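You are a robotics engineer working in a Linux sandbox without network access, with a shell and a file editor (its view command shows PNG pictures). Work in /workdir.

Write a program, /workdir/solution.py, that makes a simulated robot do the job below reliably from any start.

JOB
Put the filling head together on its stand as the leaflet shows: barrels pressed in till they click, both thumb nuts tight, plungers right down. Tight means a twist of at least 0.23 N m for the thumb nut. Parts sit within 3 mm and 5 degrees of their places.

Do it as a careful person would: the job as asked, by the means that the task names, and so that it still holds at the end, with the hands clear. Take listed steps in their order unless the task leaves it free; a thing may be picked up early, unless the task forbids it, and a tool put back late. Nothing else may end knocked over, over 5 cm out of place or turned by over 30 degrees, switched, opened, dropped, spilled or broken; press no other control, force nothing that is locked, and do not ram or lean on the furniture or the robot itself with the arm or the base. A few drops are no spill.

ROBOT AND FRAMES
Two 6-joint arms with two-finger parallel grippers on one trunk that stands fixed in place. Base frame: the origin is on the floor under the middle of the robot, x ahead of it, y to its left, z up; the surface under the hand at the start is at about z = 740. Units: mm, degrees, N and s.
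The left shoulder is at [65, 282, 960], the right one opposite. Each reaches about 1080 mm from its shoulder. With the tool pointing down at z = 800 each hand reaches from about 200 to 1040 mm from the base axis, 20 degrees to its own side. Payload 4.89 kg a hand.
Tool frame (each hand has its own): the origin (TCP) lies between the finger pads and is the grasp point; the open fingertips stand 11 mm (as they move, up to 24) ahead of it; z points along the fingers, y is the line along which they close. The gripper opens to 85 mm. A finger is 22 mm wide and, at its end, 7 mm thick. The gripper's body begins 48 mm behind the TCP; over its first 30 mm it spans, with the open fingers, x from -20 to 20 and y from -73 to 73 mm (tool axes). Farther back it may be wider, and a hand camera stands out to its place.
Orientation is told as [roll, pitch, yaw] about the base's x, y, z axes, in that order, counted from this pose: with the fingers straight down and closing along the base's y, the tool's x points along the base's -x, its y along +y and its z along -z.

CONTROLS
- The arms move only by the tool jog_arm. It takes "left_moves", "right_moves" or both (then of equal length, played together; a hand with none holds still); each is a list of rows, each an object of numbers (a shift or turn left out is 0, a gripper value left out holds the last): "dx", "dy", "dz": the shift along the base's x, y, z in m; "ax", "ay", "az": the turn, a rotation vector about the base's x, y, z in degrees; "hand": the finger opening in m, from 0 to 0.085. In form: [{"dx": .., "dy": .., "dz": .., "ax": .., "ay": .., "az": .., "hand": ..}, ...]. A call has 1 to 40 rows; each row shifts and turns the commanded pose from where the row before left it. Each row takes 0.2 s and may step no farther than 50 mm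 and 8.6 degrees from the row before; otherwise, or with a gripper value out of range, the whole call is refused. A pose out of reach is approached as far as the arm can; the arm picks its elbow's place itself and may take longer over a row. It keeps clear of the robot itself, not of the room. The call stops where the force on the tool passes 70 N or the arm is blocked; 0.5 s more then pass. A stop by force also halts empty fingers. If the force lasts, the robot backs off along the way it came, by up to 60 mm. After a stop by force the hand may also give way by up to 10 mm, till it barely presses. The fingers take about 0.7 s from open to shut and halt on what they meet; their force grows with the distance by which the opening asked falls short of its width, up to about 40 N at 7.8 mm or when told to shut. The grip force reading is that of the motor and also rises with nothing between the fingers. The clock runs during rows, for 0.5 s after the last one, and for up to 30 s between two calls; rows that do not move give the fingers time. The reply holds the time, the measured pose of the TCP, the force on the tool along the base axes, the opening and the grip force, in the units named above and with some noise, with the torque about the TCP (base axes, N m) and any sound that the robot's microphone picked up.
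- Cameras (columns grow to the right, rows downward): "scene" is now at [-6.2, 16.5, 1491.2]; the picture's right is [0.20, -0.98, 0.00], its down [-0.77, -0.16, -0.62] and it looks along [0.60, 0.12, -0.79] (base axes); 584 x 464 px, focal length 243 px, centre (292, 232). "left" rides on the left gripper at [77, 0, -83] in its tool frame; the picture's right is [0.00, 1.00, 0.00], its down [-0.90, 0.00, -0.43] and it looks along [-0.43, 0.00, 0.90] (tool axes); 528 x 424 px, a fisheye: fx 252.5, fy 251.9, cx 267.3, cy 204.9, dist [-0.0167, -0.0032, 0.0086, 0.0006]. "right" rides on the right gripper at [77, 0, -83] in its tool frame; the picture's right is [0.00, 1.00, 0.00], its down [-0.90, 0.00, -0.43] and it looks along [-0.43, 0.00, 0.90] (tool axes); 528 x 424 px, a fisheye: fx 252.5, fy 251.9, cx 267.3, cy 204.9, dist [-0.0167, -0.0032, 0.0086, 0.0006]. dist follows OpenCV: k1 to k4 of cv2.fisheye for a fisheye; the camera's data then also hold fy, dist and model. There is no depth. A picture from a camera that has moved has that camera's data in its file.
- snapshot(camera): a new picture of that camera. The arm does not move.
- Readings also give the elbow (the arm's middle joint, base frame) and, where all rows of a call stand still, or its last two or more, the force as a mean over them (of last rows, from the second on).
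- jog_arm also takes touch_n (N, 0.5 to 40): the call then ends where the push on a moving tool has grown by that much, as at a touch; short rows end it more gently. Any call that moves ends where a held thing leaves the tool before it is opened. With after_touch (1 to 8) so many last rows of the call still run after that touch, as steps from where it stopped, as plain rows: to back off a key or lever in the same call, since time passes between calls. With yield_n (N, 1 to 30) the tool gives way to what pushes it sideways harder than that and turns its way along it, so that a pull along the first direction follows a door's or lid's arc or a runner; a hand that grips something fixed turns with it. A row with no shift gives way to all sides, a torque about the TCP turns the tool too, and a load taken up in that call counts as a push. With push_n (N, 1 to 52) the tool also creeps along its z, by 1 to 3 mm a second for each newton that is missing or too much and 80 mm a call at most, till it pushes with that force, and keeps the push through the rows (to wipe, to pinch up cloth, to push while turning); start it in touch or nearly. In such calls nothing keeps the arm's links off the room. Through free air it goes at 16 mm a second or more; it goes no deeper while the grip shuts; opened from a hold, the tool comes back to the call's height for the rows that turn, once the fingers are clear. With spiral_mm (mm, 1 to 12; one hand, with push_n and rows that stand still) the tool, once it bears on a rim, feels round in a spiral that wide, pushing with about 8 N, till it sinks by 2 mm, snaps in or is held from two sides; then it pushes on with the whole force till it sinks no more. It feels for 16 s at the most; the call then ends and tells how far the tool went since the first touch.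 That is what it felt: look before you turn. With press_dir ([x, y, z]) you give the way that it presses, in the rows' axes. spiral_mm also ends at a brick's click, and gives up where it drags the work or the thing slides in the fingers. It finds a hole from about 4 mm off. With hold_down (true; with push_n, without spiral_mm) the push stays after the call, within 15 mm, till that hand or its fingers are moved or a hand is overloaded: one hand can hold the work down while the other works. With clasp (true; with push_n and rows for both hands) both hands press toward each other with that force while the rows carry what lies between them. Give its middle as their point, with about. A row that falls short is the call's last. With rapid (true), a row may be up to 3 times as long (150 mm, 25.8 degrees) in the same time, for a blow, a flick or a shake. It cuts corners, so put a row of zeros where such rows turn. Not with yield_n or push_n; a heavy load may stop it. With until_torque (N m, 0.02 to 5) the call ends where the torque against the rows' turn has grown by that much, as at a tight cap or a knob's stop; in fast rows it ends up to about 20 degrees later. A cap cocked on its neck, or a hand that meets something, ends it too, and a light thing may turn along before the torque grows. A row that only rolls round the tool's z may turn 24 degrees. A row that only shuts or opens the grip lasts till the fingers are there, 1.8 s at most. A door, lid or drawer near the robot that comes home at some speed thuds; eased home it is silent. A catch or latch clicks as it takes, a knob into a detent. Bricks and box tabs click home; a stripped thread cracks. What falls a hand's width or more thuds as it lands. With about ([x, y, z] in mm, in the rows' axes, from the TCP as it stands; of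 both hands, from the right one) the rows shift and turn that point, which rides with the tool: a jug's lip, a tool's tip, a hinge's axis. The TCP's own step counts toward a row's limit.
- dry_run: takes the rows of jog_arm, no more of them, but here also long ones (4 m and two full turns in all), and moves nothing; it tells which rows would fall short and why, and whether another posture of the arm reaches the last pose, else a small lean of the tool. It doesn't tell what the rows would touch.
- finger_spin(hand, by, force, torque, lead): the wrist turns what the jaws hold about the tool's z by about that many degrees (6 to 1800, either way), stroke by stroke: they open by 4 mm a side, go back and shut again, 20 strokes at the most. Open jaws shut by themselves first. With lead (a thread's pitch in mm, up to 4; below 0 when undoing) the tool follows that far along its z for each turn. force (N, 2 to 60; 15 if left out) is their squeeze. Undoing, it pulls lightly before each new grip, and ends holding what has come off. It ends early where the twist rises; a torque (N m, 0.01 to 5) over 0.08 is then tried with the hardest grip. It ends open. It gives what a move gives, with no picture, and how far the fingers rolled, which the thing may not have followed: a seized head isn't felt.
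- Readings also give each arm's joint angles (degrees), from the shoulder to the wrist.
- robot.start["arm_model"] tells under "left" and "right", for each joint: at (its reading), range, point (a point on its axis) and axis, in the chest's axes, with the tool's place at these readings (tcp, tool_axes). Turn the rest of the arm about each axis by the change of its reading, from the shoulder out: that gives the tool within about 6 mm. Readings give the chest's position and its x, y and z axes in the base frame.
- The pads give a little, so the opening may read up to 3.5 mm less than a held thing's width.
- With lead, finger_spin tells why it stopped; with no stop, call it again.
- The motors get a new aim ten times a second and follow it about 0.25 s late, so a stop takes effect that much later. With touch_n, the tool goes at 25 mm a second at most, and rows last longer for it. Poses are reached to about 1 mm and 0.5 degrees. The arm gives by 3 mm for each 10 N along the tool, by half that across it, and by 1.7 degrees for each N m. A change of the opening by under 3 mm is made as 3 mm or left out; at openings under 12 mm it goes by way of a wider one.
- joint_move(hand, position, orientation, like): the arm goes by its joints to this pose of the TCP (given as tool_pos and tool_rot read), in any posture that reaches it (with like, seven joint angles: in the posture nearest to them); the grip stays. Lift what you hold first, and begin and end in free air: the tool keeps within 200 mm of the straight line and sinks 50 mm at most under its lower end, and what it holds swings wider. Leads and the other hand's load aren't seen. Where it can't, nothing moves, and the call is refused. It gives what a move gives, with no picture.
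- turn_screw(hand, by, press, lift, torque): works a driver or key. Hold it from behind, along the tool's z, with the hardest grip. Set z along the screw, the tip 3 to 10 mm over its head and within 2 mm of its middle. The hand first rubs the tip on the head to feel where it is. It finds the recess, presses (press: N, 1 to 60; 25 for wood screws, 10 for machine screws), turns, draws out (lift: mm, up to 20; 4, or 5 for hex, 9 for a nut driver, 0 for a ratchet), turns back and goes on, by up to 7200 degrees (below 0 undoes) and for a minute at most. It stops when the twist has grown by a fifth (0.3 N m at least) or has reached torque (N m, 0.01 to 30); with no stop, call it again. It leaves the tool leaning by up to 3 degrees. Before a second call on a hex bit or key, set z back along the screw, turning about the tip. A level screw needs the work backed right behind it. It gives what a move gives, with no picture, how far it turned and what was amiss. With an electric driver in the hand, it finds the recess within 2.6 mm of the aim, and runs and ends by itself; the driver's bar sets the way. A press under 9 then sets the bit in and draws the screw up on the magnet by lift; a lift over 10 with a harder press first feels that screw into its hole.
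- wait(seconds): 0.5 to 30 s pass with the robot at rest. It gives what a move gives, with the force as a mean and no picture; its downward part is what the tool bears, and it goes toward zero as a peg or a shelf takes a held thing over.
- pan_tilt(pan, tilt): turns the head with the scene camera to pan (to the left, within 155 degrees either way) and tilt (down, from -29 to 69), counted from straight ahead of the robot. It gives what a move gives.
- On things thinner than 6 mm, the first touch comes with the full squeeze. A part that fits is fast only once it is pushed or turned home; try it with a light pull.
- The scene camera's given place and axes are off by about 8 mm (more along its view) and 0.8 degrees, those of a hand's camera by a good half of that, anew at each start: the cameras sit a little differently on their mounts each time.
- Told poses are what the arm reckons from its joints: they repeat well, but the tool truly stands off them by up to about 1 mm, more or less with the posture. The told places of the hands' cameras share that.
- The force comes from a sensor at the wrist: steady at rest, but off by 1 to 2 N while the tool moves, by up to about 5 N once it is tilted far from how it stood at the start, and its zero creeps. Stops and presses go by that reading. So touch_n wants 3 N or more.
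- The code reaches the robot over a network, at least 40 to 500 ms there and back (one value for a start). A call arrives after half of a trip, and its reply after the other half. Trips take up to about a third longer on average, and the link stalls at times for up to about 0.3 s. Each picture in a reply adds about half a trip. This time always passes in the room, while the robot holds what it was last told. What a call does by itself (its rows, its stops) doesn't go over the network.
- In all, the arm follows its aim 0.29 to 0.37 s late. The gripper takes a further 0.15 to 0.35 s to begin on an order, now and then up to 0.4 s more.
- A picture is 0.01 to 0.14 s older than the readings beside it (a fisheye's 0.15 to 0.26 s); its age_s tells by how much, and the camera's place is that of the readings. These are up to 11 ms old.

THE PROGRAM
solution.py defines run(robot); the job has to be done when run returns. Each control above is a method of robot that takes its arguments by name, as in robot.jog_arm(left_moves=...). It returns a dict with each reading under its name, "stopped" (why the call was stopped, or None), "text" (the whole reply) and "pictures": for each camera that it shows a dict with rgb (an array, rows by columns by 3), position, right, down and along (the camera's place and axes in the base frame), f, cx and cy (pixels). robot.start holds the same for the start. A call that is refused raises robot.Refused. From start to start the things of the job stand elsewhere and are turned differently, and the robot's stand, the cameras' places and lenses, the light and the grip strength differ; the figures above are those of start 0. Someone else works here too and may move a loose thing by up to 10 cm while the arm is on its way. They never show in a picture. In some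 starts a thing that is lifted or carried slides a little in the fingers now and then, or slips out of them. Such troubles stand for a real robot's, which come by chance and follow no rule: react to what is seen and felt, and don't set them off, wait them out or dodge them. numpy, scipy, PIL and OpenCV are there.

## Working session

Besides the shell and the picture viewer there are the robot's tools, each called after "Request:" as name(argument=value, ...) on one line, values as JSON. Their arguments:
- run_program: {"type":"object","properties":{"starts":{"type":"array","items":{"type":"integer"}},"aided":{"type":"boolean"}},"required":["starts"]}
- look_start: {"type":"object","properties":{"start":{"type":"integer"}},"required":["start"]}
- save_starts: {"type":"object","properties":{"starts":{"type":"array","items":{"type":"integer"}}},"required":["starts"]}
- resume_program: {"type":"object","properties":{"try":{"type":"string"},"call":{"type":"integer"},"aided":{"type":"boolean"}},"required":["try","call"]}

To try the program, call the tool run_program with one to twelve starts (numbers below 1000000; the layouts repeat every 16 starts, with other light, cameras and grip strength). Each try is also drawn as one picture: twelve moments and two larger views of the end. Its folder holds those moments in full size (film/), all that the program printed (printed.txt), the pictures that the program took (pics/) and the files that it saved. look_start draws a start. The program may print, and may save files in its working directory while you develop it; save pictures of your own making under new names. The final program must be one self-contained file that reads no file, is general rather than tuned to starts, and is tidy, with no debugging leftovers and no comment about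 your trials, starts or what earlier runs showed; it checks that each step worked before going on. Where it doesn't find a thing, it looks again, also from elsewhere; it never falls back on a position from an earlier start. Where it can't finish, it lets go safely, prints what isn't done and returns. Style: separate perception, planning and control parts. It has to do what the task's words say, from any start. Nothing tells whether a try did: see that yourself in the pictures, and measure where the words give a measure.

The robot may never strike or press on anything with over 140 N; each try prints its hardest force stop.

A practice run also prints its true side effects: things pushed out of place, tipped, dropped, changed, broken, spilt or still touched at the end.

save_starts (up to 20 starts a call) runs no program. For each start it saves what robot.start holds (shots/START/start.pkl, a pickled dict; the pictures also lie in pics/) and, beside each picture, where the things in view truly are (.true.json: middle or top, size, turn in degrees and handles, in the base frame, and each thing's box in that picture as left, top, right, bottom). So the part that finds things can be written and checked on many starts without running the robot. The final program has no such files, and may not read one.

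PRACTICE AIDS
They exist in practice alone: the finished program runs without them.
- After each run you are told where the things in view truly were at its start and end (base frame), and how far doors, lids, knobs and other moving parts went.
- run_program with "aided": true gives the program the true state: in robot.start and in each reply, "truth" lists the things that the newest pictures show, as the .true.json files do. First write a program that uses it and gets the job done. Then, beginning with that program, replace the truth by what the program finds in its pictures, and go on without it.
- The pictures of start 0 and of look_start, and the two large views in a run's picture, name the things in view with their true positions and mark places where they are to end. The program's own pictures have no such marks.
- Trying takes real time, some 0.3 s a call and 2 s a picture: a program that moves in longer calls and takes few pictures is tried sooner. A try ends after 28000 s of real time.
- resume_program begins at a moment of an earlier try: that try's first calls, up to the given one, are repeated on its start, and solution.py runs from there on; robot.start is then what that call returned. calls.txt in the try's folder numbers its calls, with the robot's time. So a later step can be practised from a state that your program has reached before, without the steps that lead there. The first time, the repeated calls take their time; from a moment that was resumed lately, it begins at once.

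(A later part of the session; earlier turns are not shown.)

Request:
run_program(starts=[1008,1009,1010,1011,1012,1013,1014,1015,1016,1017,1018,1019], aided=false)

```text
start 1008: the program ran to its end; ended at 958 s after 238 calls; force stops 0; side effects: none; picture: runs/019_start1008/film.png
truly, at the start (base frame, mm): filling nozzle middle [426.0, 327.0, 754.0], turned 89.0 degrees; dosing plunger middle [634.0, -106.0, 803.0], turned -90.0 degrees; filling nozzle middle [477.0, 228.0, 754.0], turned -102.0 degrees; dosing plunger middle [634.0, -150.0, 803.0], turned -90.0 degrees; filling nozzle middle [715.0, 349.0, 754.0], turned -73.0 degrees; dosing plunger middle [634.0, -194.0, 803.0], turned -90.0 degrees; guide plate middle [504.0, 65.0, 760.0], turned -90.0 degrees; dosing barrel middle [578.0, 367.0, 751.0], turned -150.0 degrees; dosing barrel middle [614.0, 298.0, 755.0], turned 164.0 degrees; dosing barrel middle [662.0, 213.0, 754.0], turned 7.0 degrees; thumb nut middle [418.0, 40.0, 748.0], turned 92.0 degrees; thumb nut middle [546.0, -166.0, 748.0], turned -134.0 degrees; battery cell middle [629.0, -348.0, 778.0], turned -90.0 degrees; battery cell middle [629.0, -392.0, 778.0], turned -90.0 degrees; cell cover middle [539.0, -370.0, 748.0], turned -90.0 degrees
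truly, at the end (base frame, mm): filling nozzle middle [624.0, 65.0, 801.0], turned 168.0 degrees; dosing plunger middle [624.0, 107.0, 875.0], turned -136.0 degrees; filling nozzle middle [624.0, 107.0, 801.0], turned -134.0 degrees; dosing plunger middle [623.0, 23.0, 875.0], turned 30.0 degrees; filling nozzle middle [624.0, 23.0, 801.0], turned 122.0 degrees; dosing plunger middle [623.0, 65.0, 875.0], turned 15.0 degrees; guide plate middle [624.0, 65.0, 884.0], turned 90.0 degrees; dosing barrel middle [624.0, 65.0, 858.0], turned 163.0 degrees; dosing barrel middle [624.0, 107.0, 858.0], turned 154.0 degrees; dosing barrel middle [624.0, 23.0, 858.0], turned -168.0 degrees; thumb nut middle [624.0, 159.0, 896.0], turned 128.0 degrees; thumb nut middle [624.0, -29.0, 896.0], turned -55.0 degrees; vaporiser body middle [569.0, -540.0, 778.0], turned -90.0 degrees; cell cover middle [539.0, -370.0, 748.0], turned -90.0 degrees; battery cell middle [629.0, -392.0, 778.0], turned -90.0 degrees; battery cell middle [629.0, -348.0, 778.0], turned -90.0 degrees
Nozzle 1 is set into the shelf.
Nozzle 2 is set into the shelf.
Nozzle 3 is set into the shelf.
Barrel 1 is pressed in till it clicked.
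Barrel 2 is pressed in till it clicked.
Barrel 3 is pressed in till it clicked.
Guide plate 1 is pressed down to its stop.
Thumb nut 1 is tightened to 0.4 N m.
Thumb nut 2 is tightened to 0.4 N m.
Plunger 1 is pressed down to its stop.
Plunger 2 is pressed down to its stop.
Plunger 3 is pressed down to its stop.
The filling head is put together.

start 1009: the program ran to its end; ended at 1167 s after 257 calls; force stops 0; side effects: none; picture: runs/019_start1009/film.png
truly, at the start (base frame, mm): filling nozzle middle [717.0, 156.0, 754.0], turned -160.0 degrees; dosing plunger middle [634.0, -156.0, 803.0], turned -90.0 degrees; filling nozzle middle [622.0, 177.0, 751.0], turned 40.0 degrees; dosing plunger middle [634.0, -200.0, 803.0], turned -90.0 degrees; filling nozzle middle [432.0, 219.0, 754.0], turned 89.0 degrees; dosing plunger middle [634.0, -244.0, 803.0], turned -90.0 degrees; guide plate middle [504.0, 15.0, 760.0], turned -90.0 degrees; dosing barrel middle [680.0, 279.0, 752.0], turned -31.0 degrees; dosing barrel middle [689.0, 212.0, 751.0], turned 42.0 degrees; dosing barrel middle [717.0, 99.0, 751.0], turned 82.0 degrees; thumb nut middle [546.0, -165.0, 748.0], turned -55.0 degrees; thumb nut middle [426.0, -168.0, 748.0], turned 41.0 degrees; battery cell middle [629.0, -398.0, 778.0], turned -90.0 degrees; battery cell middle [629.0, -442.0, 778.0], turned -90.0 degrees; cell cover middle [539.0, -420.0, 748.0], turned -90.0 degrees; leaflet middle [877.0, -15.0, 873.0], turned -91.0 degrees
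truly, at the end (base frame, mm): filling nozzle middle [624.0, 57.0, 801.0], turned -125.0 degrees; dosing plunger middle [623.0, 57.0, 875.0], turned 30.0 degrees; filling nozzle middle [624.0, -27.0, 801.0], turned -150.0 degrees; dosing plunger middle [623.0, -27.0, 875.0], turned 46.0 degrees; filling nozzle middle [624.0, 15.0, 801.0], turned 168.0 degrees; dosing plunger middle [624.0, 15.0, 875.0], turned 15.0 degrees; guide plate middle [623.0, 15.0, 884.0], turned 90.0 degrees; dosing barrel middle [624.0, 15.0, 858.0], turned -180.0 degrees; dosing barrel middle [624.0, -27.0, 858.0], turned -150.0 degrees; dosing barrel middle [624.0, 57.0, 858.0], turned 179.0 degrees; thumb nut middle [624.0, 109.0, 896.0], turned 26.0 degrees; thumb nut middle [624.0, -79.0, 896.0], turned 120.0 degrees; cell cover middle [539.0, -420.0, 748.0], turned -90.0 degrees; vaporiser body middle [569.0, -590.0, 778.0], turned -90.0 degrees; battery cell middle [629.0, -442.0, 778.0], turned -90.0 degrees; battery cell middle [629.0, -398.0, 778.0], turned -90.0 degrees
Nozzle 1 is set into the shelf.
Nozzle 2 is set into the shelf.
Nozzle 3 is set into the shelf.
Barrel 1 is pressed in till it clicked.
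Barrel 2 is pressed in till it clicked.
Barrel 3 is pressed in till it clicked.
Guide plate 1 is pressed down to its stop.
Thumb nut 1 is tightened to 0.4 N m.
Thumb nut 2 is tightened to 0.4 N m.
Plunger 1 is pressed down to its stop.
Plunger 2 is pressed down to its stop.
Plunger 3 is pressed down to its stop.
The filling head is put together.

start 1010: the program ran to its end; ended at 990 s after 246 calls; force stops 0; side effects: none; picture: runs/019_start1010/film.png
truly, at the start (base frame, mm): filling nozzle middle [534.0, 107.0, 754.0], turned 71.0 degrees; dosing plunger middle [734.0, -156.0, 803.0], turned -90.0 degrees; filling nozzle middle [651.0, 106.0, 754.0], turned 101.0 degrees; dosing plunger middle [734.0, -200.0, 803.0], turned -90.0 degrees; filling nozzle middle [465.0, -66.0, 754.0], turned 31.0 degrees; dosing plunger middle [734.0, -244.0, 803.0], turned -90.0 degrees; guide plate middle [604.0, 15.0, 760.0], turned -90.0 degrees; dosing barrel middle [730.0, 314.0, 754.0], turned 130.0 degrees; dosing barrel middle [878.0, 270.0, 751.0], turned -29.0 degrees; dosing barrel middle [691.0, 195.0, 751.0], turned -11.0 degrees; thumb nut middle [654.0, -213.0, 748.0], turned 122.0 degrees; thumb nut middle [515.0, -316.0, 748.0], turned -122.0 degrees
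truly, at the end (base frame, mm): filling nozzle middle [724.0, 15.0, 801.0], turned 162.0 degrees; dosing plunger middle [724.0, 57.0, 875.0], turned 45.0 degrees; filling nozzle middle [724.0, 57.0, 801.0], turned -133.0 degrees; dosing plunger middle [724.0, -27.0, 875.0], turned -135.0 degrees; filling nozzle middle [724.0, -27.0, 801.0], turned 124.0 degrees; dosing plunger middle [723.0, 15.0, 875.0], turned 16.0 degrees; guide plate middle [724.0, 15.0, 884.0], turned 90.0 degrees; dosing barrel middle [724.0, -27.0, 858.0], turned -162.0 degrees; dosing barrel middle [724.0, 15.0, 858.0], turned 160.0 degrees; dosing barrel middle [724.0, 57.0, 858.0], turned 155.0 degrees; thumb nut middle [724.0, 109.0, 896.0], turned 152.0 degrees; thumb nut middle [724.0, -79.0, 896.0], turned -51.0 degrees
Nozzle 1 is set into the shelf.
Nozzle 2 is set into the shelf.
Nozzle 3 is set into the shelf.
Barrel 1 is pressed in till it clicked.
Barrel 2 is pressed in till it clicked.
Barrel 3 is pressed in till it clicked.
Guide plate 1 is pressed down to its stop.
Thumb nut 1 is tightened to 0.4 N m.
Thumb nut 2 is tightened to 0.4 N m.
Plunger 1 is pressed down to its stop.
Plunger 2 is pressed down to its stop.
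Plunger 3 is pressed down to its stop.
The filling head is put together.

start 1011: the program ran to its end; ended at 959 s after 254 calls; force stops 0; side effects: none; picture: runs/019_start1011/film.png
truly, at the start (base frame, mm): filling nozzle middle [578.0, 280.0, 750.0], turned 157.0 degrees; dosing plunger middle [634.0, -156.0, 803.0], turned -90.0 degrees; filling nozzle middle [413.0, 159.0, 754.0], turned -99.0 degrees; dosing plunger middle [634.0, -200.0, 803.0], turned -90.0 degrees; filling nozzle middle [534.0, -19.0, 750.0], turned -136.0 degrees; dosing plunger middle [634.0, -244.0, 803.0], turned -90.0 degrees; guide plate middle [504.0, 15.0, 760.0], turned -90.0 degrees; dosing barrel middle [777.0, 271.0, 751.0], turned 119.0 degrees; dosing barrel middle [675.0, 164.0, 753.0], turned -63.0 degrees; dosing barrel middle [730.0, 134.0, 751.0], turned -3.0 degrees; thumb nut middle [589.0, -193.0, 748.0], turned 6.0 degrees; thumb nut middle [499.0, -343.0, 748.0], turned -131.0 degrees; battery cell middle [629.0, -398.0, 778.0], turned -90.0 degrees; battery cell middle [629.0, -442.0, 778.0], turned -90.0 degrees; cell cover middle [539.0, -420.0, 748.0], turned -90.0 degrees; leaflet middle [868.0, -5.0, 873.0], turned -87.0 degrees
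truly, at the end (base frame, mm): filling nozzle middle [624.0, -27.0, 801.0], turned -17.0 degrees; dosing plunger middle [624.0, 57.0, 875.0], turned 30.0 degrees; filling nozzle middle [624.0, 15.0, 801.0], turned 169.0 degrees; dosing plunger middle [624.0, -27.0, 875.0], turned 45.0 degrees; filling nozzle middle [624.0, 57.0, 801.0], turned 31.0 degrees; dosing plunger middle [623.0, 15.0, 875.0], turned 15.0 degrees; guide plate middle [624.0, 16.0, 884.0], turned 90.0 degrees; dosing barrel middle [624.0, 15.0, 858.0], turned 163.0 degrees; dosing barrel middle [624.0, 57.0, 858.0], turned -171.0 degrees; dosing barrel middle [624.0, -27.0, 858.0], turned -174.0 degrees; thumb nut middle [624.0, 109.0, 896.0], turned -172.0 degrees; thumb nut middle [624.0, -79.0, 896.0], turned -55.0 degrees; cell cover middle [539.0, -420.0, 748.0], turned -90.0 degrees; vaporiser body middle [569.0, -590.0, 778.0], turned -90.0 degrees; battery cell middle [629.0, -442.0, 778.0], turned -90.0 degrees; battery cell middle [629.0, -398.0, 778.0], turned -90.0 degrees
Nozzle 1 is set into the shelf.
Nozzle 2 is set into the shelf.
Nozzle 3 is set into the shelf.
Barrel 1 is pressed in till it clicked.
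Barrel 2 is pressed in till it clicked.
Barrel 3 is pressed in till it clicked.
Guide plate 1 is pressed down to its stop.
Thumb nut 1 is tightened to 0.4 N m.
Thumb nut 2 is tightened to 0.4 N m.
Plunger 1 is pressed down to its stop.
Plunger 2 is pressed down to its stop.
Plunger 3 is pressed down to its stop.
The filling head is put together.

start 1012: the program ran to its end; ended at 1090 s after 269 calls; force stops 0; side effects: none; picture: runs/019_start1012/film.png
truly, at the start (base frame, mm): filling nozzle middle [417.0, 245.0, 754.0], turned -8.0 degrees; dosing plunger middle [684.0, -206.0, 803.0], turned -90.0 degrees; filling nozzle middle [787.0, 72.0, 754.0], turned 85.0 degrees; dosing plunger middle [684.0, -250.0, 803.0], turned -90.0 degrees; filling nozzle middle [768.0, -161.0, 754.0], turned 68.0 degrees; dosing plunger middle [684.0, -294.0, 803.0], turned -90.0 degrees; guide plate middle [554.0, -35.0, 760.0], turned -90.0 degrees; dosing barrel middle [851.0, 177.0, 751.0], turned -45.0 degrees; dosing barrel middle [684.0, 180.0, 784.0], turned -90.0 degrees; dosing barrel middle [777.0, 126.0, 751.0], turned 78.0 degrees; thumb nut middle [611.0, -131.0, 748.0], turned 168.0 degrees; thumb nut middle [611.0, -245.0, 748.0], turned -116.0 degrees; battery cell middle [679.0, -448.0, 778.0], turned -90.0 degrees; leaflet middle [918.0, -130.0, 873.0], turned -89.0 degrees; battery cell middle [679.0, -492.0, 778.0], turned -90.0 degrees; cell cover middle [589.0, -470.0, 748.0], turned -90.0 degrees
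truly, at the end (base frame, mm): filling nozzle middle [674.0, -77.0, 801.0], turned 133.0 degrees; dosing plunger middle [674.0, 6.0, 875.0], turned 45.0 degrees; filling nozzle middle [674.0, -35.0, 801.0], turned 153.0 degrees; dosing plunger middle [674.0, -77.0, 875.0], turned -150.0 degrees; filling nozzle middle [674.0, 7.0, 801.0], turned -132.0 degrees; dosing plunger middle [674.0, -35.0, 875.0], turned 15.0 degrees; guide plate middle [674.0, -35.0, 884.0], turned -90.0 degrees; dosing barrel middle [674.0, -77.0, 858.0], turned -160.0 degrees; dosing barrel middle [674.0, -35.0, 858.0], turned 165.0 degrees; dosing barrel middle [674.0, 7.0, 858.0], turned -169.0 degrees; thumb nut middle [674.0, 59.0, 896.0], turned -65.0 degrees; thumb nut middle [674.0, -129.0, 896.0], turned -152.0 degrees; cell cover middle [589.0, -470.0, 748.0], turned -90.0 degrees
Nozzle 1 is set into the shelf.
Nozzle 2 is set into the shelf.
Nozzle 3 is set into the shelf.
Barrel 1 is pressed in till it clicked.
Barrel 2 is pressed in till it clicked.
Barrel 3 is pressed in till it clicked.
Guide plate 1 is pressed down to its stop.
Thumb nut 1 is tightened to 0.4 N m.
Thumb nut 2 is tightened to 0.4 N m.
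Plunger 1 is pressed down to its stop.
Plunger 2 is pressed down to its stop.
Plunger 3 is pressed down to its stop.
The filling head is put together.

start 1013: the program ran to its end; ended at 1197 s after 294 calls; force stops 0; side effects: none; picture: runs/019_start1013/film.png
truly, at the start (base frame, mm): filling nozzle middle [768.0, 134.0, 750.0], turned 57.0 degrees; dosing plunger middle [684.0, -206.0, 803.0], turned -90.0 degrees; filling nozzle middle [449.0, 174.0, 754.0], turned -171.0 degrees; dosing plunger middle [684.0, -250.0, 803.0], turned -90.0 degrees; filling nozzle middle [746.0, 194.0, 754.0], turned 68.0 degrees; dosing plunger middle [684.0, -294.0, 803.0], turned -90.0 degrees; guide plate middle [554.0, -35.0, 760.0], turned -90.0 degrees; dosing barrel middle [894.0, 224.0, 751.0], turned -50.0 degrees; dosing barrel middle [650.0, 157.0, 751.0], turned -2.0 degrees; dosing barrel middle [753.0, 106.0, 751.0], turned 51.0 degrees; thumb nut middle [570.0, -187.0, 748.0], turned 164.0 degrees; thumb nut middle [426.0, -197.0, 748.0], turned 175.0 degrees; battery cell middle [679.0, -448.0, 778.0], turned -90.0 degrees; battery cell middle [679.0, -492.0, 778.0], turned -90.0 degrees; cell cover middle [589.0, -470.0, 748.0], turned -90.0 degrees; leaflet middle [909.0, -55.0, 873.0], turned -91.0 degrees
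truly, at the end (base frame, mm): filling nozzle middle [674.0, 7.0, 801.0], turned 11.0 degrees; dosing plunger middle [673.0, 7.0, 875.0], turned 92.0 degrees; filling nozzle middle [674.0, -35.0, 801.0], turned 176.0 degrees; dosing plunger middle [674.0, -77.0, 875.0], turned 46.0 degrees; filling nozzle middle [674.0, -77.0, 801.0], turned 66.0 degrees; dosing plunger middle [673.0, -35.0, 875.0], turned 15.0 degrees; guide plate middle [673.0, -35.0, 884.0], turned -90.0 degrees; dosing barrel middle [674.0, -77.0, 858.0], turned -179.0 degrees; dosing barrel middle [674.0, 7.0, 858.0], turned 180.0 degrees; dosing barrel middle [674.0, -35.0, 858.0], turned -38.0 degrees; thumb nut middle [674.0, 59.0, 896.0], turned -112.0 degrees; thumb nut middle [674.0, -129.0, 896.0], turned -136.0 degrees; cell cover middle [589.0, -470.0, 748.0], turned -90.0 degrees
Nozzle 1 is set into the shelf.
Nozzle 2 is set into the shelf.
Nozzle 3 is set into the shelf.
Barrel 1 is pressed in till it clicked.
Barrel 2 is pressed in till it clicked.
Barrel 3 is pressed in till it clicked.
Guide plate 1 is pressed down to its stop.
Mishap: the thumb nut slipped out of the right hand.
Thumb nut 1 is tightened to 0.4 N m.
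Thumb nut 2 is tightened to 0.4 N m.
Plunger 1 is pressed down to its stop.
Plunger 2 is pressed down to its stop.
Mishap: the plunger slipped out of the right hand.
Plunger 3 is pressed down to its stop.
The filling head is put together.

start 1014: the program ran to its end; ended at 924 s after 235 calls; force stops 0; side effects: none; picture: runs/019_start1014/film.png
truly, at the start (base frame, mm): filling nozzle middle [795.0, 256.0, 754.0], turned 119.0 degrees; dosing plunger middle [634.0, -106.0, 803.0], turned -90.0 degrees; filling nozzle middle [460.0, 264.0, 754.0], turned 71.0 degrees; dosing plunger middle [634.0, -150.0, 803.0], turned -90.0 degrees; filling nozzle middle [638.0, 389.0, 750.0], turned 109.0 degrees; dosing plunger middle [634.0, -194.0, 803.0], turned -90.0 degrees; guide plate middle [504.0, 65.0, 760.0], turned -90.0 degrees; dosing barrel middle [676.0, 339.0, 751.0], turned 4.0 degrees; dosing barrel middle [689.0, 240.0, 751.0], turned -2.0 degrees; dosing barrel middle [720.0, 205.0, 751.0], turned -17.0 degrees; thumb nut middle [499.0, -96.0, 748.0], turned 40.0 degrees; thumb nut middle [466.0, -176.0, 748.0], turned 23.0 degrees; battery cell middle [629.0, -348.0, 778.0], turned -90.0 degrees; cell cover middle [539.0, -370.0, 748.0], turned -90.0 degrees; battery cell middle [629.0, -392.0, 778.0], turned -90.0 degrees; leaflet middle [859.0, -17.0, 873.0], turned -90.0 degrees
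truly, at the end (base frame, mm): filling nozzle middle [624.0, 107.0, 801.0], turned -134.0 degrees; dosing plunger middle [624.0, 107.0, 875.0], turned 45.0 degrees; filling nozzle middle [624.0, 65.0, 801.0], turned 167.0 degrees; dosing plunger middle [624.0, 23.0, 875.0], turned 45.0 degrees; filling nozzle middle [624.0, 23.0, 801.0], turned 135.0 degrees; dosing plunger middle [624.0, 65.0, 875.0], turned 15.0 degrees; guide plate middle [624.0, 64.0, 884.0], turned 90.0 degrees; dosing barrel middle [624.0, 107.0, 858.0], turned -120.0 degrees; dosing barrel middle [624.0, 65.0, 858.0], turned -26.0 degrees; dosing barrel middle [624.0, 23.0, 858.0], turned -99.0 degrees; thumb nut middle [624.0, 159.0, 896.0], turned 132.0 degrees; thumb nut middle [624.0, -29.0, 896.0], turned 98.0 degrees; vaporiser body middle [569.0, -540.0, 778.0], turned -90.0 degrees; cell cover middle [539.0, -370.0, 748.0], turned -90.0 degrees; battery cell middle [629.0, -392.0, 778.0], turned -90.0 degrees; battery cell middle [629.0, -348.0, 778.0], turned -90.0 degrees
Nozzle 1 is set into the shelf.
Nozzle 2 is set into the shelf.
Nozzle 3 is set into the shelf.
Barrel 1 is pressed in till it clicked.
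Barrel 2 is pressed in till it clicked.
Barrel 3 is pressed in till it clicked.
Guide plate 1 is pressed down to its stop.
Thumb nut 1 is tightened to 0.4 N m.
Thumb nut 2 is tightened to 0.4 N m.
Plunger 1 is pressed down to its stop.
Plunger 2 is pressed down to its stop.
Plunger 3 is pressed down to its stop.
The filling head is put together.

start 1015: the program ran to its end; ended at 923 s after 240 calls; force stops 0; side effects: none; picture: runs/019_start1015/film.png
truly, at the start (base frame, mm): filling nozzle middle [773.0, 106.0, 754.0], turned -28.0 degrees; dosing plunger middle [684.0, -206.0, 803.0], turned -90.0 degrees; filling nozzle middle [548.0, 207.0, 754.0], turned 16.0 degrees; dosing plunger middle [684.0, -250.0, 803.0], turned -90.0 degrees; filling nozzle middle [480.0, 147.0, 754.0], turned -107.0 degrees; dosing plunger middle [684.0, -294.0, 803.0], turned -90.0 degrees; guide plate middle [554.0, -35.0, 760.0], turned -90.0 degrees; dosing barrel middle [749.0, 265.0, 751.0], turned -139.0 degrees; dosing barrel middle [768.0, 178.0, 751.0], turned 23.0 degrees; dosing barrel middle [684.0, 136.0, 784.0], turned -90.0 degrees; thumb nut middle [571.0, -190.0, 748.0], turned 100.0 degrees; thumb nut middle [547.0, -334.0, 748.0], turned 21.0 degrees; battery cell middle [679.0, -448.0, 778.0], turned -90.0 degrees; battery cell middle [679.0, -492.0, 778.0], turned -90.0 degrees; cell cover middle [589.0, -470.0, 748.0], turned -90.0 degrees
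truly, at the end (base frame, mm): filling nozzle middle [674.0, 7.0, 801.0], turned -133.0 degrees; dosing plunger middle [674.0, 7.0, 875.0], turned -135.0 degrees; filling nozzle middle [674.0, -77.0, 801.0], turned 120.0 degrees; dosing plunger middle [674.0, -77.0, 875.0], turned 30.0 degrees; filling nozzle middle [674.0, -35.0, 801.0], turned 163.0 degrees; dosing plunger middle [673.0, -35.0, 875.0], turned 14.0 degrees; guide plate middle [674.0, -34.0, 884.0], turned -90.0 degrees; dosing barrel middle [674.0, -77.0, 858.0], turned -169.0 degrees; dosing barrel middle [674.0, 7.0, 858.0], turned 164.0 degrees; dosing barrel middle [674.0, -35.0, 858.0], turned 135.0 degrees; thumb nut middle [674.0, 59.0, 896.0], turned 177.0 degrees; thumb nut middle [674.0, -129.0, 896.0], turned 95.0 degrees; cell cover middle [589.0, -470.0, 748.0], turned -90.0 degrees
Nozzle 1 is set into the shelf.
Nozzle 2 is set into the shelf.
Nozzle 3 is set into the shelf.
Barrel 1 is pressed in till it clicked.
Barrel 2 is pressed in till it clicked.
Barrel 3 is pressed in till it clicked.
The guide plate met a rim; lifting it again.
Guide plate 1 is pressed down to its stop.
Thumb nut 1 is tightened to 0.4 N m.
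Thumb nut 2 is tightened to 0.4 N m.
Plunger 1 is pressed down to its stop.
Plunger 2 is pressed down to its stop.
Plunger 3 is pressed down to its stop.
The filling head is put together.

start 1016: the program ran to its end; ended at 908 s after 240 calls; force stops 0; side effects: none; picture: runs/019_start1016/film.png
truly, at the start (base frame, mm): filling nozzle middle [427.0, -25.0, 754.0], turned -127.0 degrees; dosing plunger middle [634.0, -206.0, 803.0], turned -90.0 degrees; filling nozzle middle [524.0, 305.0, 754.0], turned -143.0 degrees; dosing plunger middle [634.0, -250.0, 803.0], turned -90.0 degrees; filling nozzle middle [371.0, 131.0, 754.0], turned 176.0 degrees; dosing plunger middle [634.0, -294.0, 803.0], turned -90.0 degrees; guide plate middle [504.0, -35.0, 760.0], turned -90.0 degrees; dosing barrel middle [806.0, 261.0, 751.0], turned 20.0 degrees; dosing barrel middle [715.0, 154.0, 751.0], turned 146.0 degrees; dosing barrel middle [572.0, 168.0, 751.0], turned 3.0 degrees; thumb nut middle [435.0, -173.0, 748.0], turned -145.0 degrees; thumb nut middle [515.0, -240.0, 748.0], turned -134.0 degrees; battery cell middle [629.0, -448.0, 778.0], turned -90.0 degrees; cell cover middle [539.0, -470.0, 748.0], turned -90.0 degrees; battery cell middle [629.0, -492.0, 778.0], turned -90.0 degrees
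truly, at the end (base frame, mm): filling nozzle middle [624.0, 7.0, 801.0], turned -121.0 degrees; dosing plunger middle [624.0, 6.0, 875.0], turned 30.0 degrees; filling nozzle middle [624.0, -77.0, 801.0], turned 129.0 degrees; dosing plunger middle [624.0, -78.0, 875.0], turned 30.0 degrees; filling nozzle middle [624.0, -35.0, 801.0], turned 157.0 degrees; dosing plunger middle [624.0, -36.0, 875.0], turned 15.0 degrees; guide plate middle [624.0, -35.0, 884.0], turned 90.0 degrees; dosing barrel middle [624.0, -35.0, 858.0], turned 159.0 degrees; dosing barrel middle [624.0, -77.0, 858.0], turned 124.0 degrees; dosing barrel middle [624.0, 7.0, 858.0], turned -23.0 degrees; thumb nut middle [624.0, -129.0, 896.0], turned -66.0 degrees; thumb nut middle [624.0, 59.0, 896.0], turned -54.0 degrees; cell cover middle [539.0, -470.0, 748.0], turned -90.0 degrees; battery cell middle [629.0, -492.0, 778.0], turned -90.0 degrees; battery cell middle [629.0, -448.0, 778.0], turned -90.0 degrees; vaporiser body middle [569.0, -640.0, 778.0], turned -90.0 degrees
Nozzle 1 is set into the shelf.
Nozzle 2 is set into the shelf.
Nozzle 3 is set into the shelf.
Barrel 1 is pressed in till it clicked.
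Barrel 2 is pressed in till it clicked.
Barrel 3 is pressed in till it clicked.
Guide plate 1 is pressed down to its stop.
Thumb nut 1 is tightened to 0.4 N m.
Thumb nut 2 is tightened to 0.4 N m.
Plunger 1 is pressed down to its stop.
Plunger 2 is pressed down to its stop.
Plunger 3 is pressed down to its stop.
The filling head is put together.

start 1017: the program ran to its end; ended at 1007 s after 251 calls; force stops 0; side effects: none; picture: runs/019_start1017/film.png
truly, at the start (base frame, mm): filling nozzle middle [888.0, 83.0, 754.0], turned -58.0 degrees; dosing plunger middle [684.0, -256.0, 803.0], turned -90.0 degrees; filling nozzle middle [546.0, 124.0, 754.0], turned -130.0 degrees; dosing plunger middle [684.0, -300.0, 803.0], turned -90.0 degrees; filling nozzle middle [480.0, -61.0, 754.0], turned 104.0 degrees; dosing plunger middle [684.0, -344.0, 803.0], turned -90.0 degrees; guide plate middle [554.0, -85.0, 760.0], turned -90.0 degrees; dosing barrel middle [869.0, 175.0, 751.0], turned -142.0 degrees; dosing barrel middle [678.0, 202.0, 755.0], turned -53.0 degrees; dosing barrel middle [661.0, 64.0, 755.0], turned 159.0 degrees; thumb nut middle [483.0, -126.0, 748.0], turned -171.0 degrees; thumb nut middle [605.0, -354.0, 748.0], turned 18.0 degrees; leaflet middle [854.0, -213.0, 873.0], turned -97.0 degrees; battery cell middle [679.0, -498.0, 778.0], turned -90.0 degrees; battery cell middle [679.0, -542.0, 778.0], turned -90.0 degrees; cell cover middle [589.0, -520.0, 748.0], turned -90.0 degrees
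truly, at the end (base frame, mm): filling nozzle middle [674.0, -127.0, 801.0], turned 120.0 degrees; dosing plunger middle [674.0, -43.0, 875.0], turned 45.0 degrees; filling nozzle middle [674.0, -43.0, 801.0], turned -108.0 degrees; dosing plunger middle [674.0, -127.0, 875.0], turned 45.0 degrees; filling nozzle middle [674.0, -85.0, 801.0], turned -157.0 degrees; dosing plunger middle [674.0, -85.0, 875.0], turned 24.0 degrees; guide plate middle [674.0, -84.0, 884.0], turned -90.0 degrees; dosing barrel middle [674.0, -85.0, 858.0], turned 30.0 degrees; dosing barrel middle [674.0, -127.0, 858.0], turned -150.0 degrees; dosing barrel middle [674.0, -43.0, 858.0], turned -179.0 degrees; thumb nut middle [674.0, -179.0, 896.0], turned -96.0 degrees; thumb nut middle [674.0, 9.0, 896.0], turned 38.0 degrees; cell cover middle [589.0, -520.0, 748.0], turned -90.0 degrees
Nozzle 1 is set into the shelf.
Nozzle 2 is set into the shelf.
Nozzle 3 is set into the shelf.
The barrel isn't where it was; looking for it.
Barrel 1 is pressed in till it clicked.
Barrel 2 is pressed in till it clicked.
Barrel 3 is pressed in till it clicked.
Guide plate 1 is pressed down to its stop.
Thumb nut 1 is tightened to 0.4 N m.
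Thumb nut 2 is tightened to 0.4 N m.
Plunger 1 is pressed down to its stop.
Plunger 2 is pressed down to its stop.
Plunger 3 is pressed down to its stop.
The filling head is put together.

start 1018: the program ran to its end; ended at 875 s after 219 calls; force stops 0; side effects: none; picture: runs/019_start1018/film.png
truly, at the start (base frame, mm): filling nozzle middle [526.0, 153.0, 754.0], turned 156.0 degrees; dosing plunger middle [734.0, -156.0, 803.0], turned -90.0 degrees; filling nozzle middle [674.0, 9.0, 754.0], turned 51.0 degrees; dosing plunger middle [734.0, -200.0, 803.0], turned -90.0 degrees; filling nozzle middle [596.0, 365.0, 754.0], turned 95.0 degrees; dosing plunger middle [734.0, -244.0, 803.0], turned -90.0 degrees; guide plate middle [604.0, 15.0, 760.0], turned -90.0 degrees; dosing barrel middle [842.0, 331.0, 751.0], turned -69.0 degrees; dosing barrel middle [829.0, 244.0, 751.0], turned -69.0 degrees; dosing barrel middle [802.0, 163.0, 751.0], turned 156.0 degrees; thumb nut middle [797.0, -145.0, 748.0], turned 108.0 degrees; thumb nut middle [545.0, -207.0, 748.0], turned -134.0 degrees
truly, at the end (base frame, mm): filling nozzle middle [724.0, 15.0, 801.0], turned 166.0 degrees; dosing plunger middle [724.0, 56.0, 875.0], turned 30.0 degrees; filling nozzle middle [724.0, 57.0, 801.0], turned 150.0 degrees; dosing plunger middle [723.0, -27.0, 875.0], turned 45.0 degrees; filling nozzle middle [724.0, -27.0, 801.0], turned 146.0 degrees; dosing plunger middle [724.0, 15.0, 875.0], turned 15.0 degrees; guide plate middle [724.0, 15.0, 884.0], turned -90.0 degrees; dosing barrel middle [724.0, -27.0, 858.0], turned -159.0 degrees; dosing barrel middle [724.0, 57.0, 858.0], turned 176.0 degrees; dosing barrel middle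 [724.0, 15.0, 858.0], turned 166.0 degrees; thumb nut middle [724.0, 109.0, 896.0], turned -126.0 degrees; thumb nut middle [724.0, -79.0, 896.0], turned -58.0 degrees
Nozzle 1 is set into the shelf.
Nozzle 2 is set into the shelf.
Nozzle 3 is set into the shelf.
Barrel 1 is pressed in till it clicked.
Barrel 2 is pressed in till it clicked.
Barrel 3 is pressed in till it clicked.
Guide plate 1 is pressed down to its stop.
Thumb nut 1 is tightened to 0.4 N m.
Thumb nut 2 is tightened to 0.4 N m.
Plunger 1 is pressed down to its stop.
Plunger 2 is pressed down to its stop.
Plunger 3 is pressed down to its stop.
The filling head is put together.

start 1019: the program ran to its end; ended at 1057 s after 242 calls; force stops 0; side effects: none; picture: runs/019_start1019/film.png
truly, at the start (base frame, mm): filling nozzle middle [786.0, 300.0, 754.0], turned 89.0 degrees; dosing plunger middle [684.0, -206.0, 803.0], turned -90.0 degrees; filling nozzle middle [473.0, 183.0, 754.0], turned 76.0 degrees; dosing plunger middle [684.0, -250.0, 803.0], turned -90.0 degrees; filling nozzle middle [630.0, -183.0, 750.0], turned -146.0 degrees; dosing plunger middle [684.0, -294.0, 803.0], turned -90.0 degrees; guide plate middle [554.0, -35.0, 760.0], turned -90.0 degrees; dosing barrel middle [632.0, 317.0, 751.0], turned -31.0 degrees; dosing barrel middle [768.0, 212.0, 751.0], turned -31.0 degrees; dosing barrel middle [730.0, 94.0, 753.0], turned 54.0 degrees; thumb nut middle [624.0, -224.0, 748.0], turned 163.0 degrees; thumb nut middle [513.0, -335.0, 748.0], turned 11.0 degrees; battery cell middle [679.0, -448.0, 778.0], turned -90.0 degrees; leaflet middle [897.0, -76.0, 873.0], turned -87.0 degrees; battery cell middle [679.0, -492.0, 778.0], turned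 -90.0 degrees; cell cover middle [589.0, -470.0, 748.0], turned -90.0 degrees
truly, at the end (base frame, mm): filling nozzle middle [674.0, -77.0, 801.0], turned 118.0 degrees; dosing plunger middle [674.0, 6.0, 875.0], turned 45.0 degrees; filling nozzle middle [674.0, -35.0, 801.0], turned 163.0 degrees; dosing plunger middle [674.0, -78.0, 875.0], turned 45.0 degrees; filling nozzle middle [674.0, 7.0, 801.0], turned 52.0 degrees; dosing plunger middle [673.0, -35.0, 875.0], turned 15.0 degrees; guide plate middle [674.0, -35.0, 884.0], turned -90.0 degrees; dosing barrel middle [674.0, -35.0, 858.0], turned 166.0 degrees; dosing barrel middle [674.0, -77.0, 858.0], turned -176.0 degrees; dosing barrel middle [674.0, 7.0, 858.0], turned 165.0 degrees; thumb nut middle [674.0, 59.0, 896.0], turned -10.0 degrees; thumb nut middle [674.0, -129.0, 896.0], turned 95.0 degrees; cell cover middle [589.0, -470.0, 748.0], turned -90.0 degrees
Nozzle 1 is set into the shelf.
Nozzle 2 is set into the shelf.
Nozzle 3 is set into the shelf.
Barrel 1 is pressed in till it clicked.
Barrel 2 is pressed in till it clicked.
Barrel 3 is pressed in till it clicked.
Guide plate 1 is pressed down to its stop.
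Thumb nut 1 is tightened to 0.4 N m.
Thumb nut 2 is tightened to 0.4 N m.
Plunger 1 is pressed down to its stop.
Plunger 2 is pressed down to its stop.
Plunger 3 is pressed down to its stop.
The filling head is put together.
```

```bash
cd /workdir; cmp solution.py tmp/final_v1.py && echo same; wc -l solution.py; ls runs | tail -20
```

```text
same
2565 solution.py
018_start101
018_start102
018_start103
018_start104
018_start96
018_start97
018_start98
018_start99
019_start1008
019_start1009
019_start1010
019_start1011
019_start1012
019_start1013
019_start1014
019_start1015
019_start1016
019_start1017
019_start1018
019_start1019
```

View /workdir/runs/019_start1013/film.png

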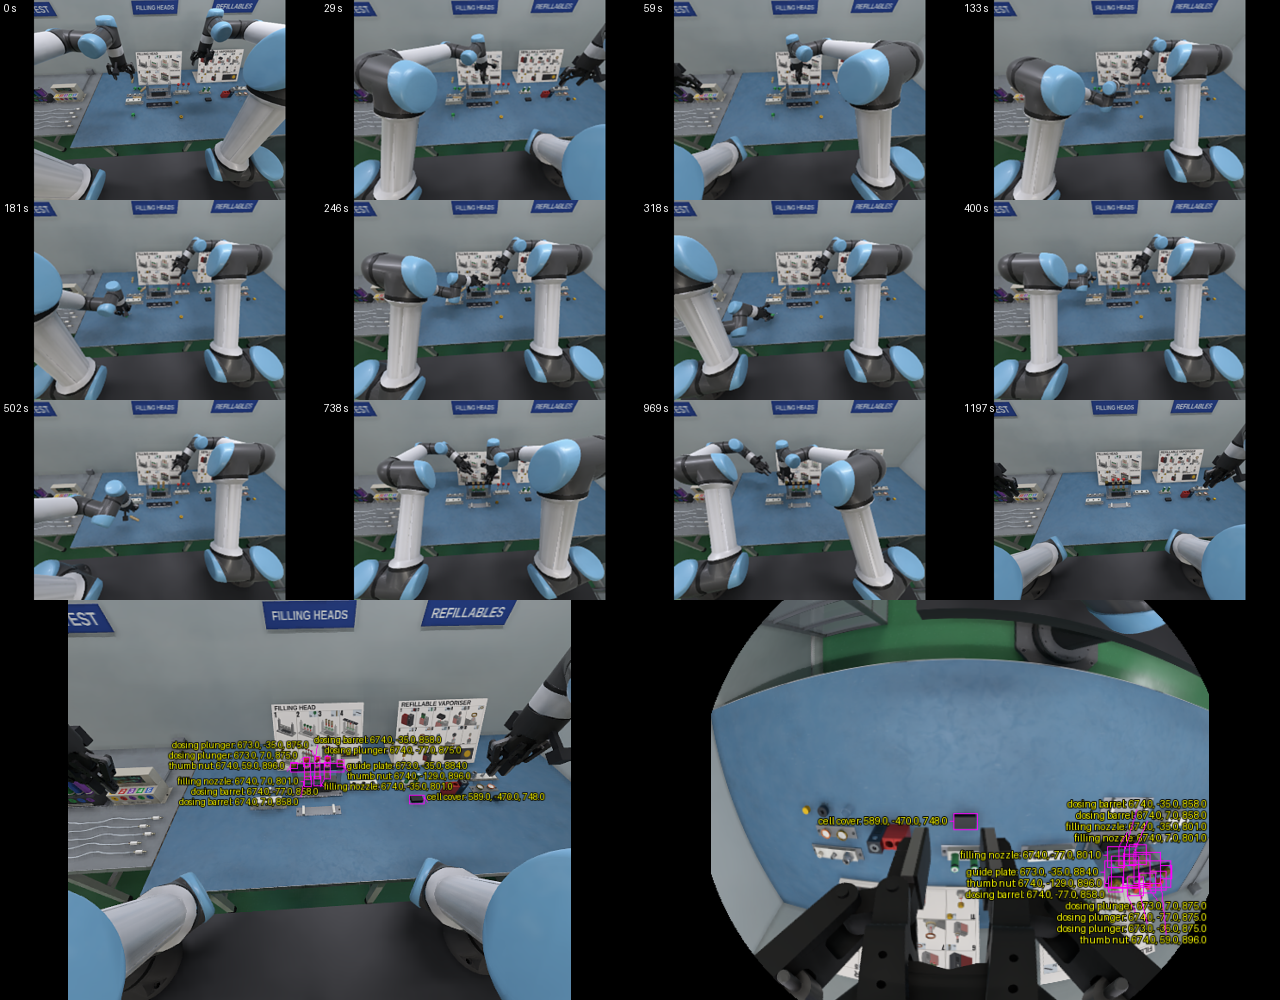

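Request:
run_program(starts=[1020,1021,1022,1023])

```text
start 1020: the program ran to its end; ended at 1214 s after 277 calls; force stops 0; side effects: none; picture: runs/020_start1020/film.png
truly, at the start (base frame, mm): filling nozzle middle [762.0, 184.0, 754.0], turned 161.0 degrees; dosing plunger middle [684.0, -106.0, 803.0], turned -90.0 degrees; filling nozzle middle [720.0, 404.0, 754.0], turned -8.0 degrees; dosing plunger middle [684.0, -150.0, 803.0], turned -90.0 degrees; filling nozzle middle [558.0, 251.0, 754.0], turned -75.0 degrees; dosing plunger middle [684.0, -194.0, 803.0], turned -90.0 degrees; guide plate middle [554.0, 65.0, 760.0], turned -90.0 degrees; dosing barrel middle [592.0, 406.0, 751.0], turned 61.0 degrees; dosing barrel middle [776.0, 283.0, 751.0], turned -54.0 degrees; dosing barrel middle [658.0, 195.0, 751.0], turned 81.0 degrees; thumb nut middle [450.0, -6.0, 748.0], turned -4.0 degrees; thumb nut middle [582.0, -221.0, 748.0], turned -56.0 degrees; battery cell middle [679.0, -348.0, 778.0], turned -90.0 degrees; battery cell middle [679.0, -392.0, 778.0], turned -90.0 degrees; cell cover middle [589.0, -370.0, 748.0], turned -90.0 degrees
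truly, at the end (base frame, mm): filling nozzle middle [674.0, 23.0, 801.0], turned 109.0 degrees; dosing plunger middle [673.0, 107.0, 875.0], turned 30.0 degrees; filling nozzle middle [674.0, 65.0, 801.0], turned 163.0 degrees; dosing plunger middle [673.0, 23.0, 875.0], turned 30.0 degrees; filling nozzle middle [674.0, 107.0, 801.0], turned -126.0 degrees; dosing plunger middle [674.0, 65.0, 875.0], turned 15.0 degrees; guide plate middle [674.0, 65.0, 884.0], turned -90.0 degrees; dosing barrel middle [674.0, 65.0, 858.0], turned 168.0 degrees; dosing barrel middle [674.0, 23.0, 858.0], turned 179.0 degrees; dosing barrel middle [674.0, 107.0, 858.0], turned 177.0 degrees; thumb nut middle [674.0, 159.0, 896.0], turned 79.0 degrees; thumb nut middle [674.0, -29.0, 896.0], turned 16.0 degrees; vaporiser body middle [619.0, -540.0, 778.0], turned -90.0 degrees; cell cover middle [589.0, -370.0, 748.0], turned -90.0 degrees
Nozzle 1 is set into the shelf.
Nozzle 2 is set into the shelf.
Nozzle 3 is set into the shelf.
Barrel 1 is pressed in till it clicked.
The barrel isn't where it was; looking for it.
Barrel 2 is pressed in till it clicked.
Barrel 3 is pressed in till it clicked.
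Guide plate 1 is pressed down to its stop.
Thumb nut 1 is tightened to 0.4 N m.
Thumb nut 2 is tightened to 0.4 N m.
Plunger 1 is pressed down to its stop.
Plunger 2 is pressed down to its stop.
Plunger 3 is pressed down to its stop.
The filling head is put together.

start 1021: the program ran to its end; ended at 1006 s after 252 calls; force stops 0; side effects: none; picture: runs/020_start1021/film.png
truly, at the start (base frame, mm): filling nozzle middle [760.0, 294.0, 754.0], turned 133.0 degrees; dosing plunger middle [734.0, -256.0, 803.0], turned -90.0 degrees; filling nozzle middle [823.0, -124.0, 754.0], turned 166.0 degrees; dosing plunger middle [734.0, -300.0, 803.0], turned -90.0 degrees; filling nozzle middle [495.0, 135.0, 754.0], turned -51.0 degrees; dosing plunger middle [734.0, -344.0, 803.0], turned -90.0 degrees; guide plate middle [604.0, -85.0, 760.0], turned -90.0 degrees; dosing barrel middle [794.0, 244.0, 751.0], turned -121.0 degrees; dosing barrel middle [806.0, 138.0, 751.0], turned -117.0 degrees; dosing barrel middle [741.0, 67.0, 755.0], turned 109.0 degrees; thumb nut middle [557.0, -245.0, 748.0], turned 44.0 degrees; thumb nut middle [612.0, -285.0, 748.0], turned -127.0 degrees; battery cell middle [729.0, -498.0, 778.0], turned -90.0 degrees; cell cover middle [639.0, -520.0, 748.0], turned -90.0 degrees
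truly, at the end (base frame, mm): filling nozzle middle [724.0, -43.0, 801.0], turned -106.0 degrees; dosing plunger middle [724.0, -43.0, 875.0], turned 45.0 degrees; filling nozzle middle [724.0, -127.0, 801.0], turned 101.0 degrees; dosing plunger middle [724.0, -128.0, 875.0], turned -135.0 degrees; filling nozzle middle [724.0, -85.0, 801.0], turned 168.0 degrees; dosing plunger middle [724.0, -85.0, 875.0], turned 15.0 degrees; guide plate middle [724.0, -85.0, 884.0], turned -90.0 degrees; dosing barrel middle [724.0, -85.0, 858.0], turned 34.0 degrees; dosing barrel middle [724.0, -127.0, 858.0], turned -152.0 degrees; dosing barrel middle [724.0, -43.0, 858.0], turned 165.0 degrees; thumb nut middle [724.0, -179.0, 896.0], turned 120.0 degrees; thumb nut middle [724.0, 9.0, 896.0], turned -48.0 degrees
Nozzle 1 is set into the shelf.
Nozzle 2 is set into the shelf.
Nozzle 3 is set into the shelf.
Barrel 1 is pressed in till it clicked.
Barrel 2 is pressed in till it clicked.
Barrel 3 is pressed in till it clicked.
Guide plate 1 is pressed down to its stop.
Thumb nut 1 is tightened to 0.4 N m.
Thumb nut 2 is tightened to 0.4 N m.
Plunger 1 is pressed down to its stop.
Plunger 2 is pressed down to its stop.
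Plunger 3 is pressed down to its stop.
The filling head is put together.

start 1022: the program ran to its end; ended at 1105 s after 264 calls; force stops 0; side effects: none; picture: runs/020_start1022/film.png
truly, at the start (base frame, mm): filling nozzle middle [828.0, 11.0, 754.0], turned -152.0 degrees; dosing plunger middle [734.0, -256.0, 803.0], turned -90.0 degrees; filling nozzle middle [439.0, 49.0, 754.0], turned 129.0 degrees; dosing plunger middle [734.0, -300.0, 803.0], turned -90.0 degrees; filling nozzle middle [774.0, 284.0, 754.0], turned -33.0 degrees; dosing plunger middle [734.0, -344.0, 803.0], turned -90.0 degrees; guide plate middle [604.0, -85.0, 760.0], turned -90.0 degrees; dosing barrel middle [639.0, 259.0, 751.0], turned 135.0 degrees; dosing barrel middle [818.0, 93.0, 751.0], turned 159.0 degrees; dosing barrel middle [691.0, 84.0, 751.0], turned -22.0 degrees; thumb nut middle [656.0, -284.0, 748.0], turned 109.0 degrees; thumb nut middle [667.0, -371.0, 748.0], turned 6.0 degrees; battery cell middle [729.0, -498.0, 778.0], turned -90.0 degrees; battery cell middle [729.0, -542.0, 778.0], turned -90.0 degrees; cell cover middle [639.0, -520.0, 748.0], turned -90.0 degrees; vaporiser body middle [669.0, -690.0, 778.0], turned -90.0 degrees
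truly, at the end (base frame, mm): filling nozzle middle [724.0, -43.0, 801.0], turned -109.0 degrees; dosing plunger middle [724.0, -44.0, 875.0], turned 30.0 degrees; filling nozzle middle [724.0, -85.0, 801.0], turned 167.0 degrees; dosing plunger middle [724.0, -127.0, 875.0], turned 30.0 degrees; filling nozzle middle [724.0, -127.0, 801.0], turned 124.0 degrees; dosing plunger middle [724.0, -86.0, 875.0], turned 4.0 degrees; guide plate middle [724.0, -85.0, 884.0], turned -90.0 degrees; dosing barrel middle [724.0, -85.0, 858.0], turned 169.0 degrees; dosing barrel middle [724.0, -127.0, 858.0], turned -168.0 degrees; dosing barrel middle [724.0, -43.0, 858.0], turned 3.0 degrees; thumb nut middle [724.0, 9.0, 896.0], turned 146.0 degrees; thumb nut middle [724.0, -179.0, 896.0], turned 28.0 degrees
Nozzle 1 is set into the shelf.
Nozzle 2 is set into the shelf.
Nozzle 3 is set into the shelf.
Barrel 1 is pressed in till it clicked.
Barrel 2 is pressed in till it clicked.
Mishap: the barrel slipped out of the left hand.
Barrel 3 is pressed in till it clicked.
Guide plate 1 is pressed down to its stop.
Thumb nut 1 is tightened to 0.4 N m.
Thumb nut 2 is tightened to 0.4 N m.
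Plunger 1 is pressed down to its stop.
Plunger 2 is pressed down to its stop.
Plunger 3 is pressed down to its stop.
The filling head is put together.

start 1023: the program ran to its end; ended at 1031 s after 252 calls; force stops 0; side effects: none; picture: runs/020_start1023/film.png
truly, at the start (base frame, mm): filling nozzle middle [728.0, 99.0, 754.0], turned -44.0 degrees; dosing plunger middle [634.0, -156.0, 803.0], turned -90.0 degrees; filling nozzle middle [709.0, -6.0, 754.0], turned -69.0 degrees; dosing plunger middle [634.0, -200.0, 803.0], turned -90.0 degrees; filling nozzle middle [436.0, 135.0, 754.0], turned -62.0 degrees; dosing plunger middle [634.0, -244.0, 803.0], turned -90.0 degrees; guide plate middle [504.0, 15.0, 760.0], turned -90.0 degrees; dosing barrel middle [776.0, 324.0, 751.0], turned 82.0 degrees; dosing barrel middle [714.0, 253.0, 751.0], turned -170.0 degrees; dosing barrel middle [700.0, 181.0, 751.0], turned 129.0 degrees; thumb nut middle [486.0, -141.0, 748.0], turned -32.0 degrees; thumb nut middle [727.0, -251.0, 748.0], turned 175.0 degrees; battery cell middle [629.0, -398.0, 778.0], turned -90.0 degrees; cell cover middle [539.0, -420.0, 748.0], turned -90.0 degrees; battery cell middle [629.0, -442.0, 778.0], turned -90.0 degrees; leaflet middle [872.0, -40.0, 873.0], turned -87.0 degrees
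truly, at the end (base frame, mm): filling nozzle middle [624.0, -27.0, 801.0], turned 106.0 degrees; dosing plunger middle [624.0, 57.0, 875.0], turned 45.0 degrees; filling nozzle middle [624.0, 57.0, 801.0], turned -107.0 degrees; dosing plunger middle [623.0, -27.0, 875.0], turned 45.0 degrees; filling nozzle middle [624.0, 15.0, 801.0], turned -165.0 degrees; dosing plunger middle [624.0, 15.0, 875.0], turned 16.0 degrees; guide plate middle [624.0, 15.0, 884.0], turned 90.0 degrees; dosing barrel middle [624.0, 15.0, 858.0], turned 174.0 degrees; dosing barrel middle [624.0, -27.0, 858.0], turned -163.0 degrees; dosing barrel middle [624.0, 57.0, 858.0], turned 162.0 degrees; thumb nut middle [624.0, -79.0, 896.0], turned 45.0 degrees; thumb nut middle [624.0, 109.0, 896.0], turned -101.0 degrees; cell cover middle [539.0, -420.0, 748.0], turned -90.0 degrees; vaporiser body middle [569.0, -590.0, 778.0], turned -90.0 degrees; battery cell middle [629.0, -442.0, 778.0], turned -90.0 degrees; battery cell middle [629.0, -398.0, 778.0], turned -90.0 degrees
Nozzle 1 is set into the shelf.
Nozzle 2 is set into the shelf.
Nozzle 3 is set into the shelf.
Barrel 1 is pressed in till it clicked.
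Barrel 2 is pressed in till it clicked.
Barrel 3 is pressed in till it clicked.
Guide plate 1 is pressed down to its stop.
Thumb nut 1 is tightened to 0.4 N m.
Thumb nut 2 is tightened to 0.4 N m.
Plunger 1 is pressed down to its stop.
Plunger 2 is pressed down to its stop.
Plunger 3 is pressed down to its stop.
The filling head is put together.
```

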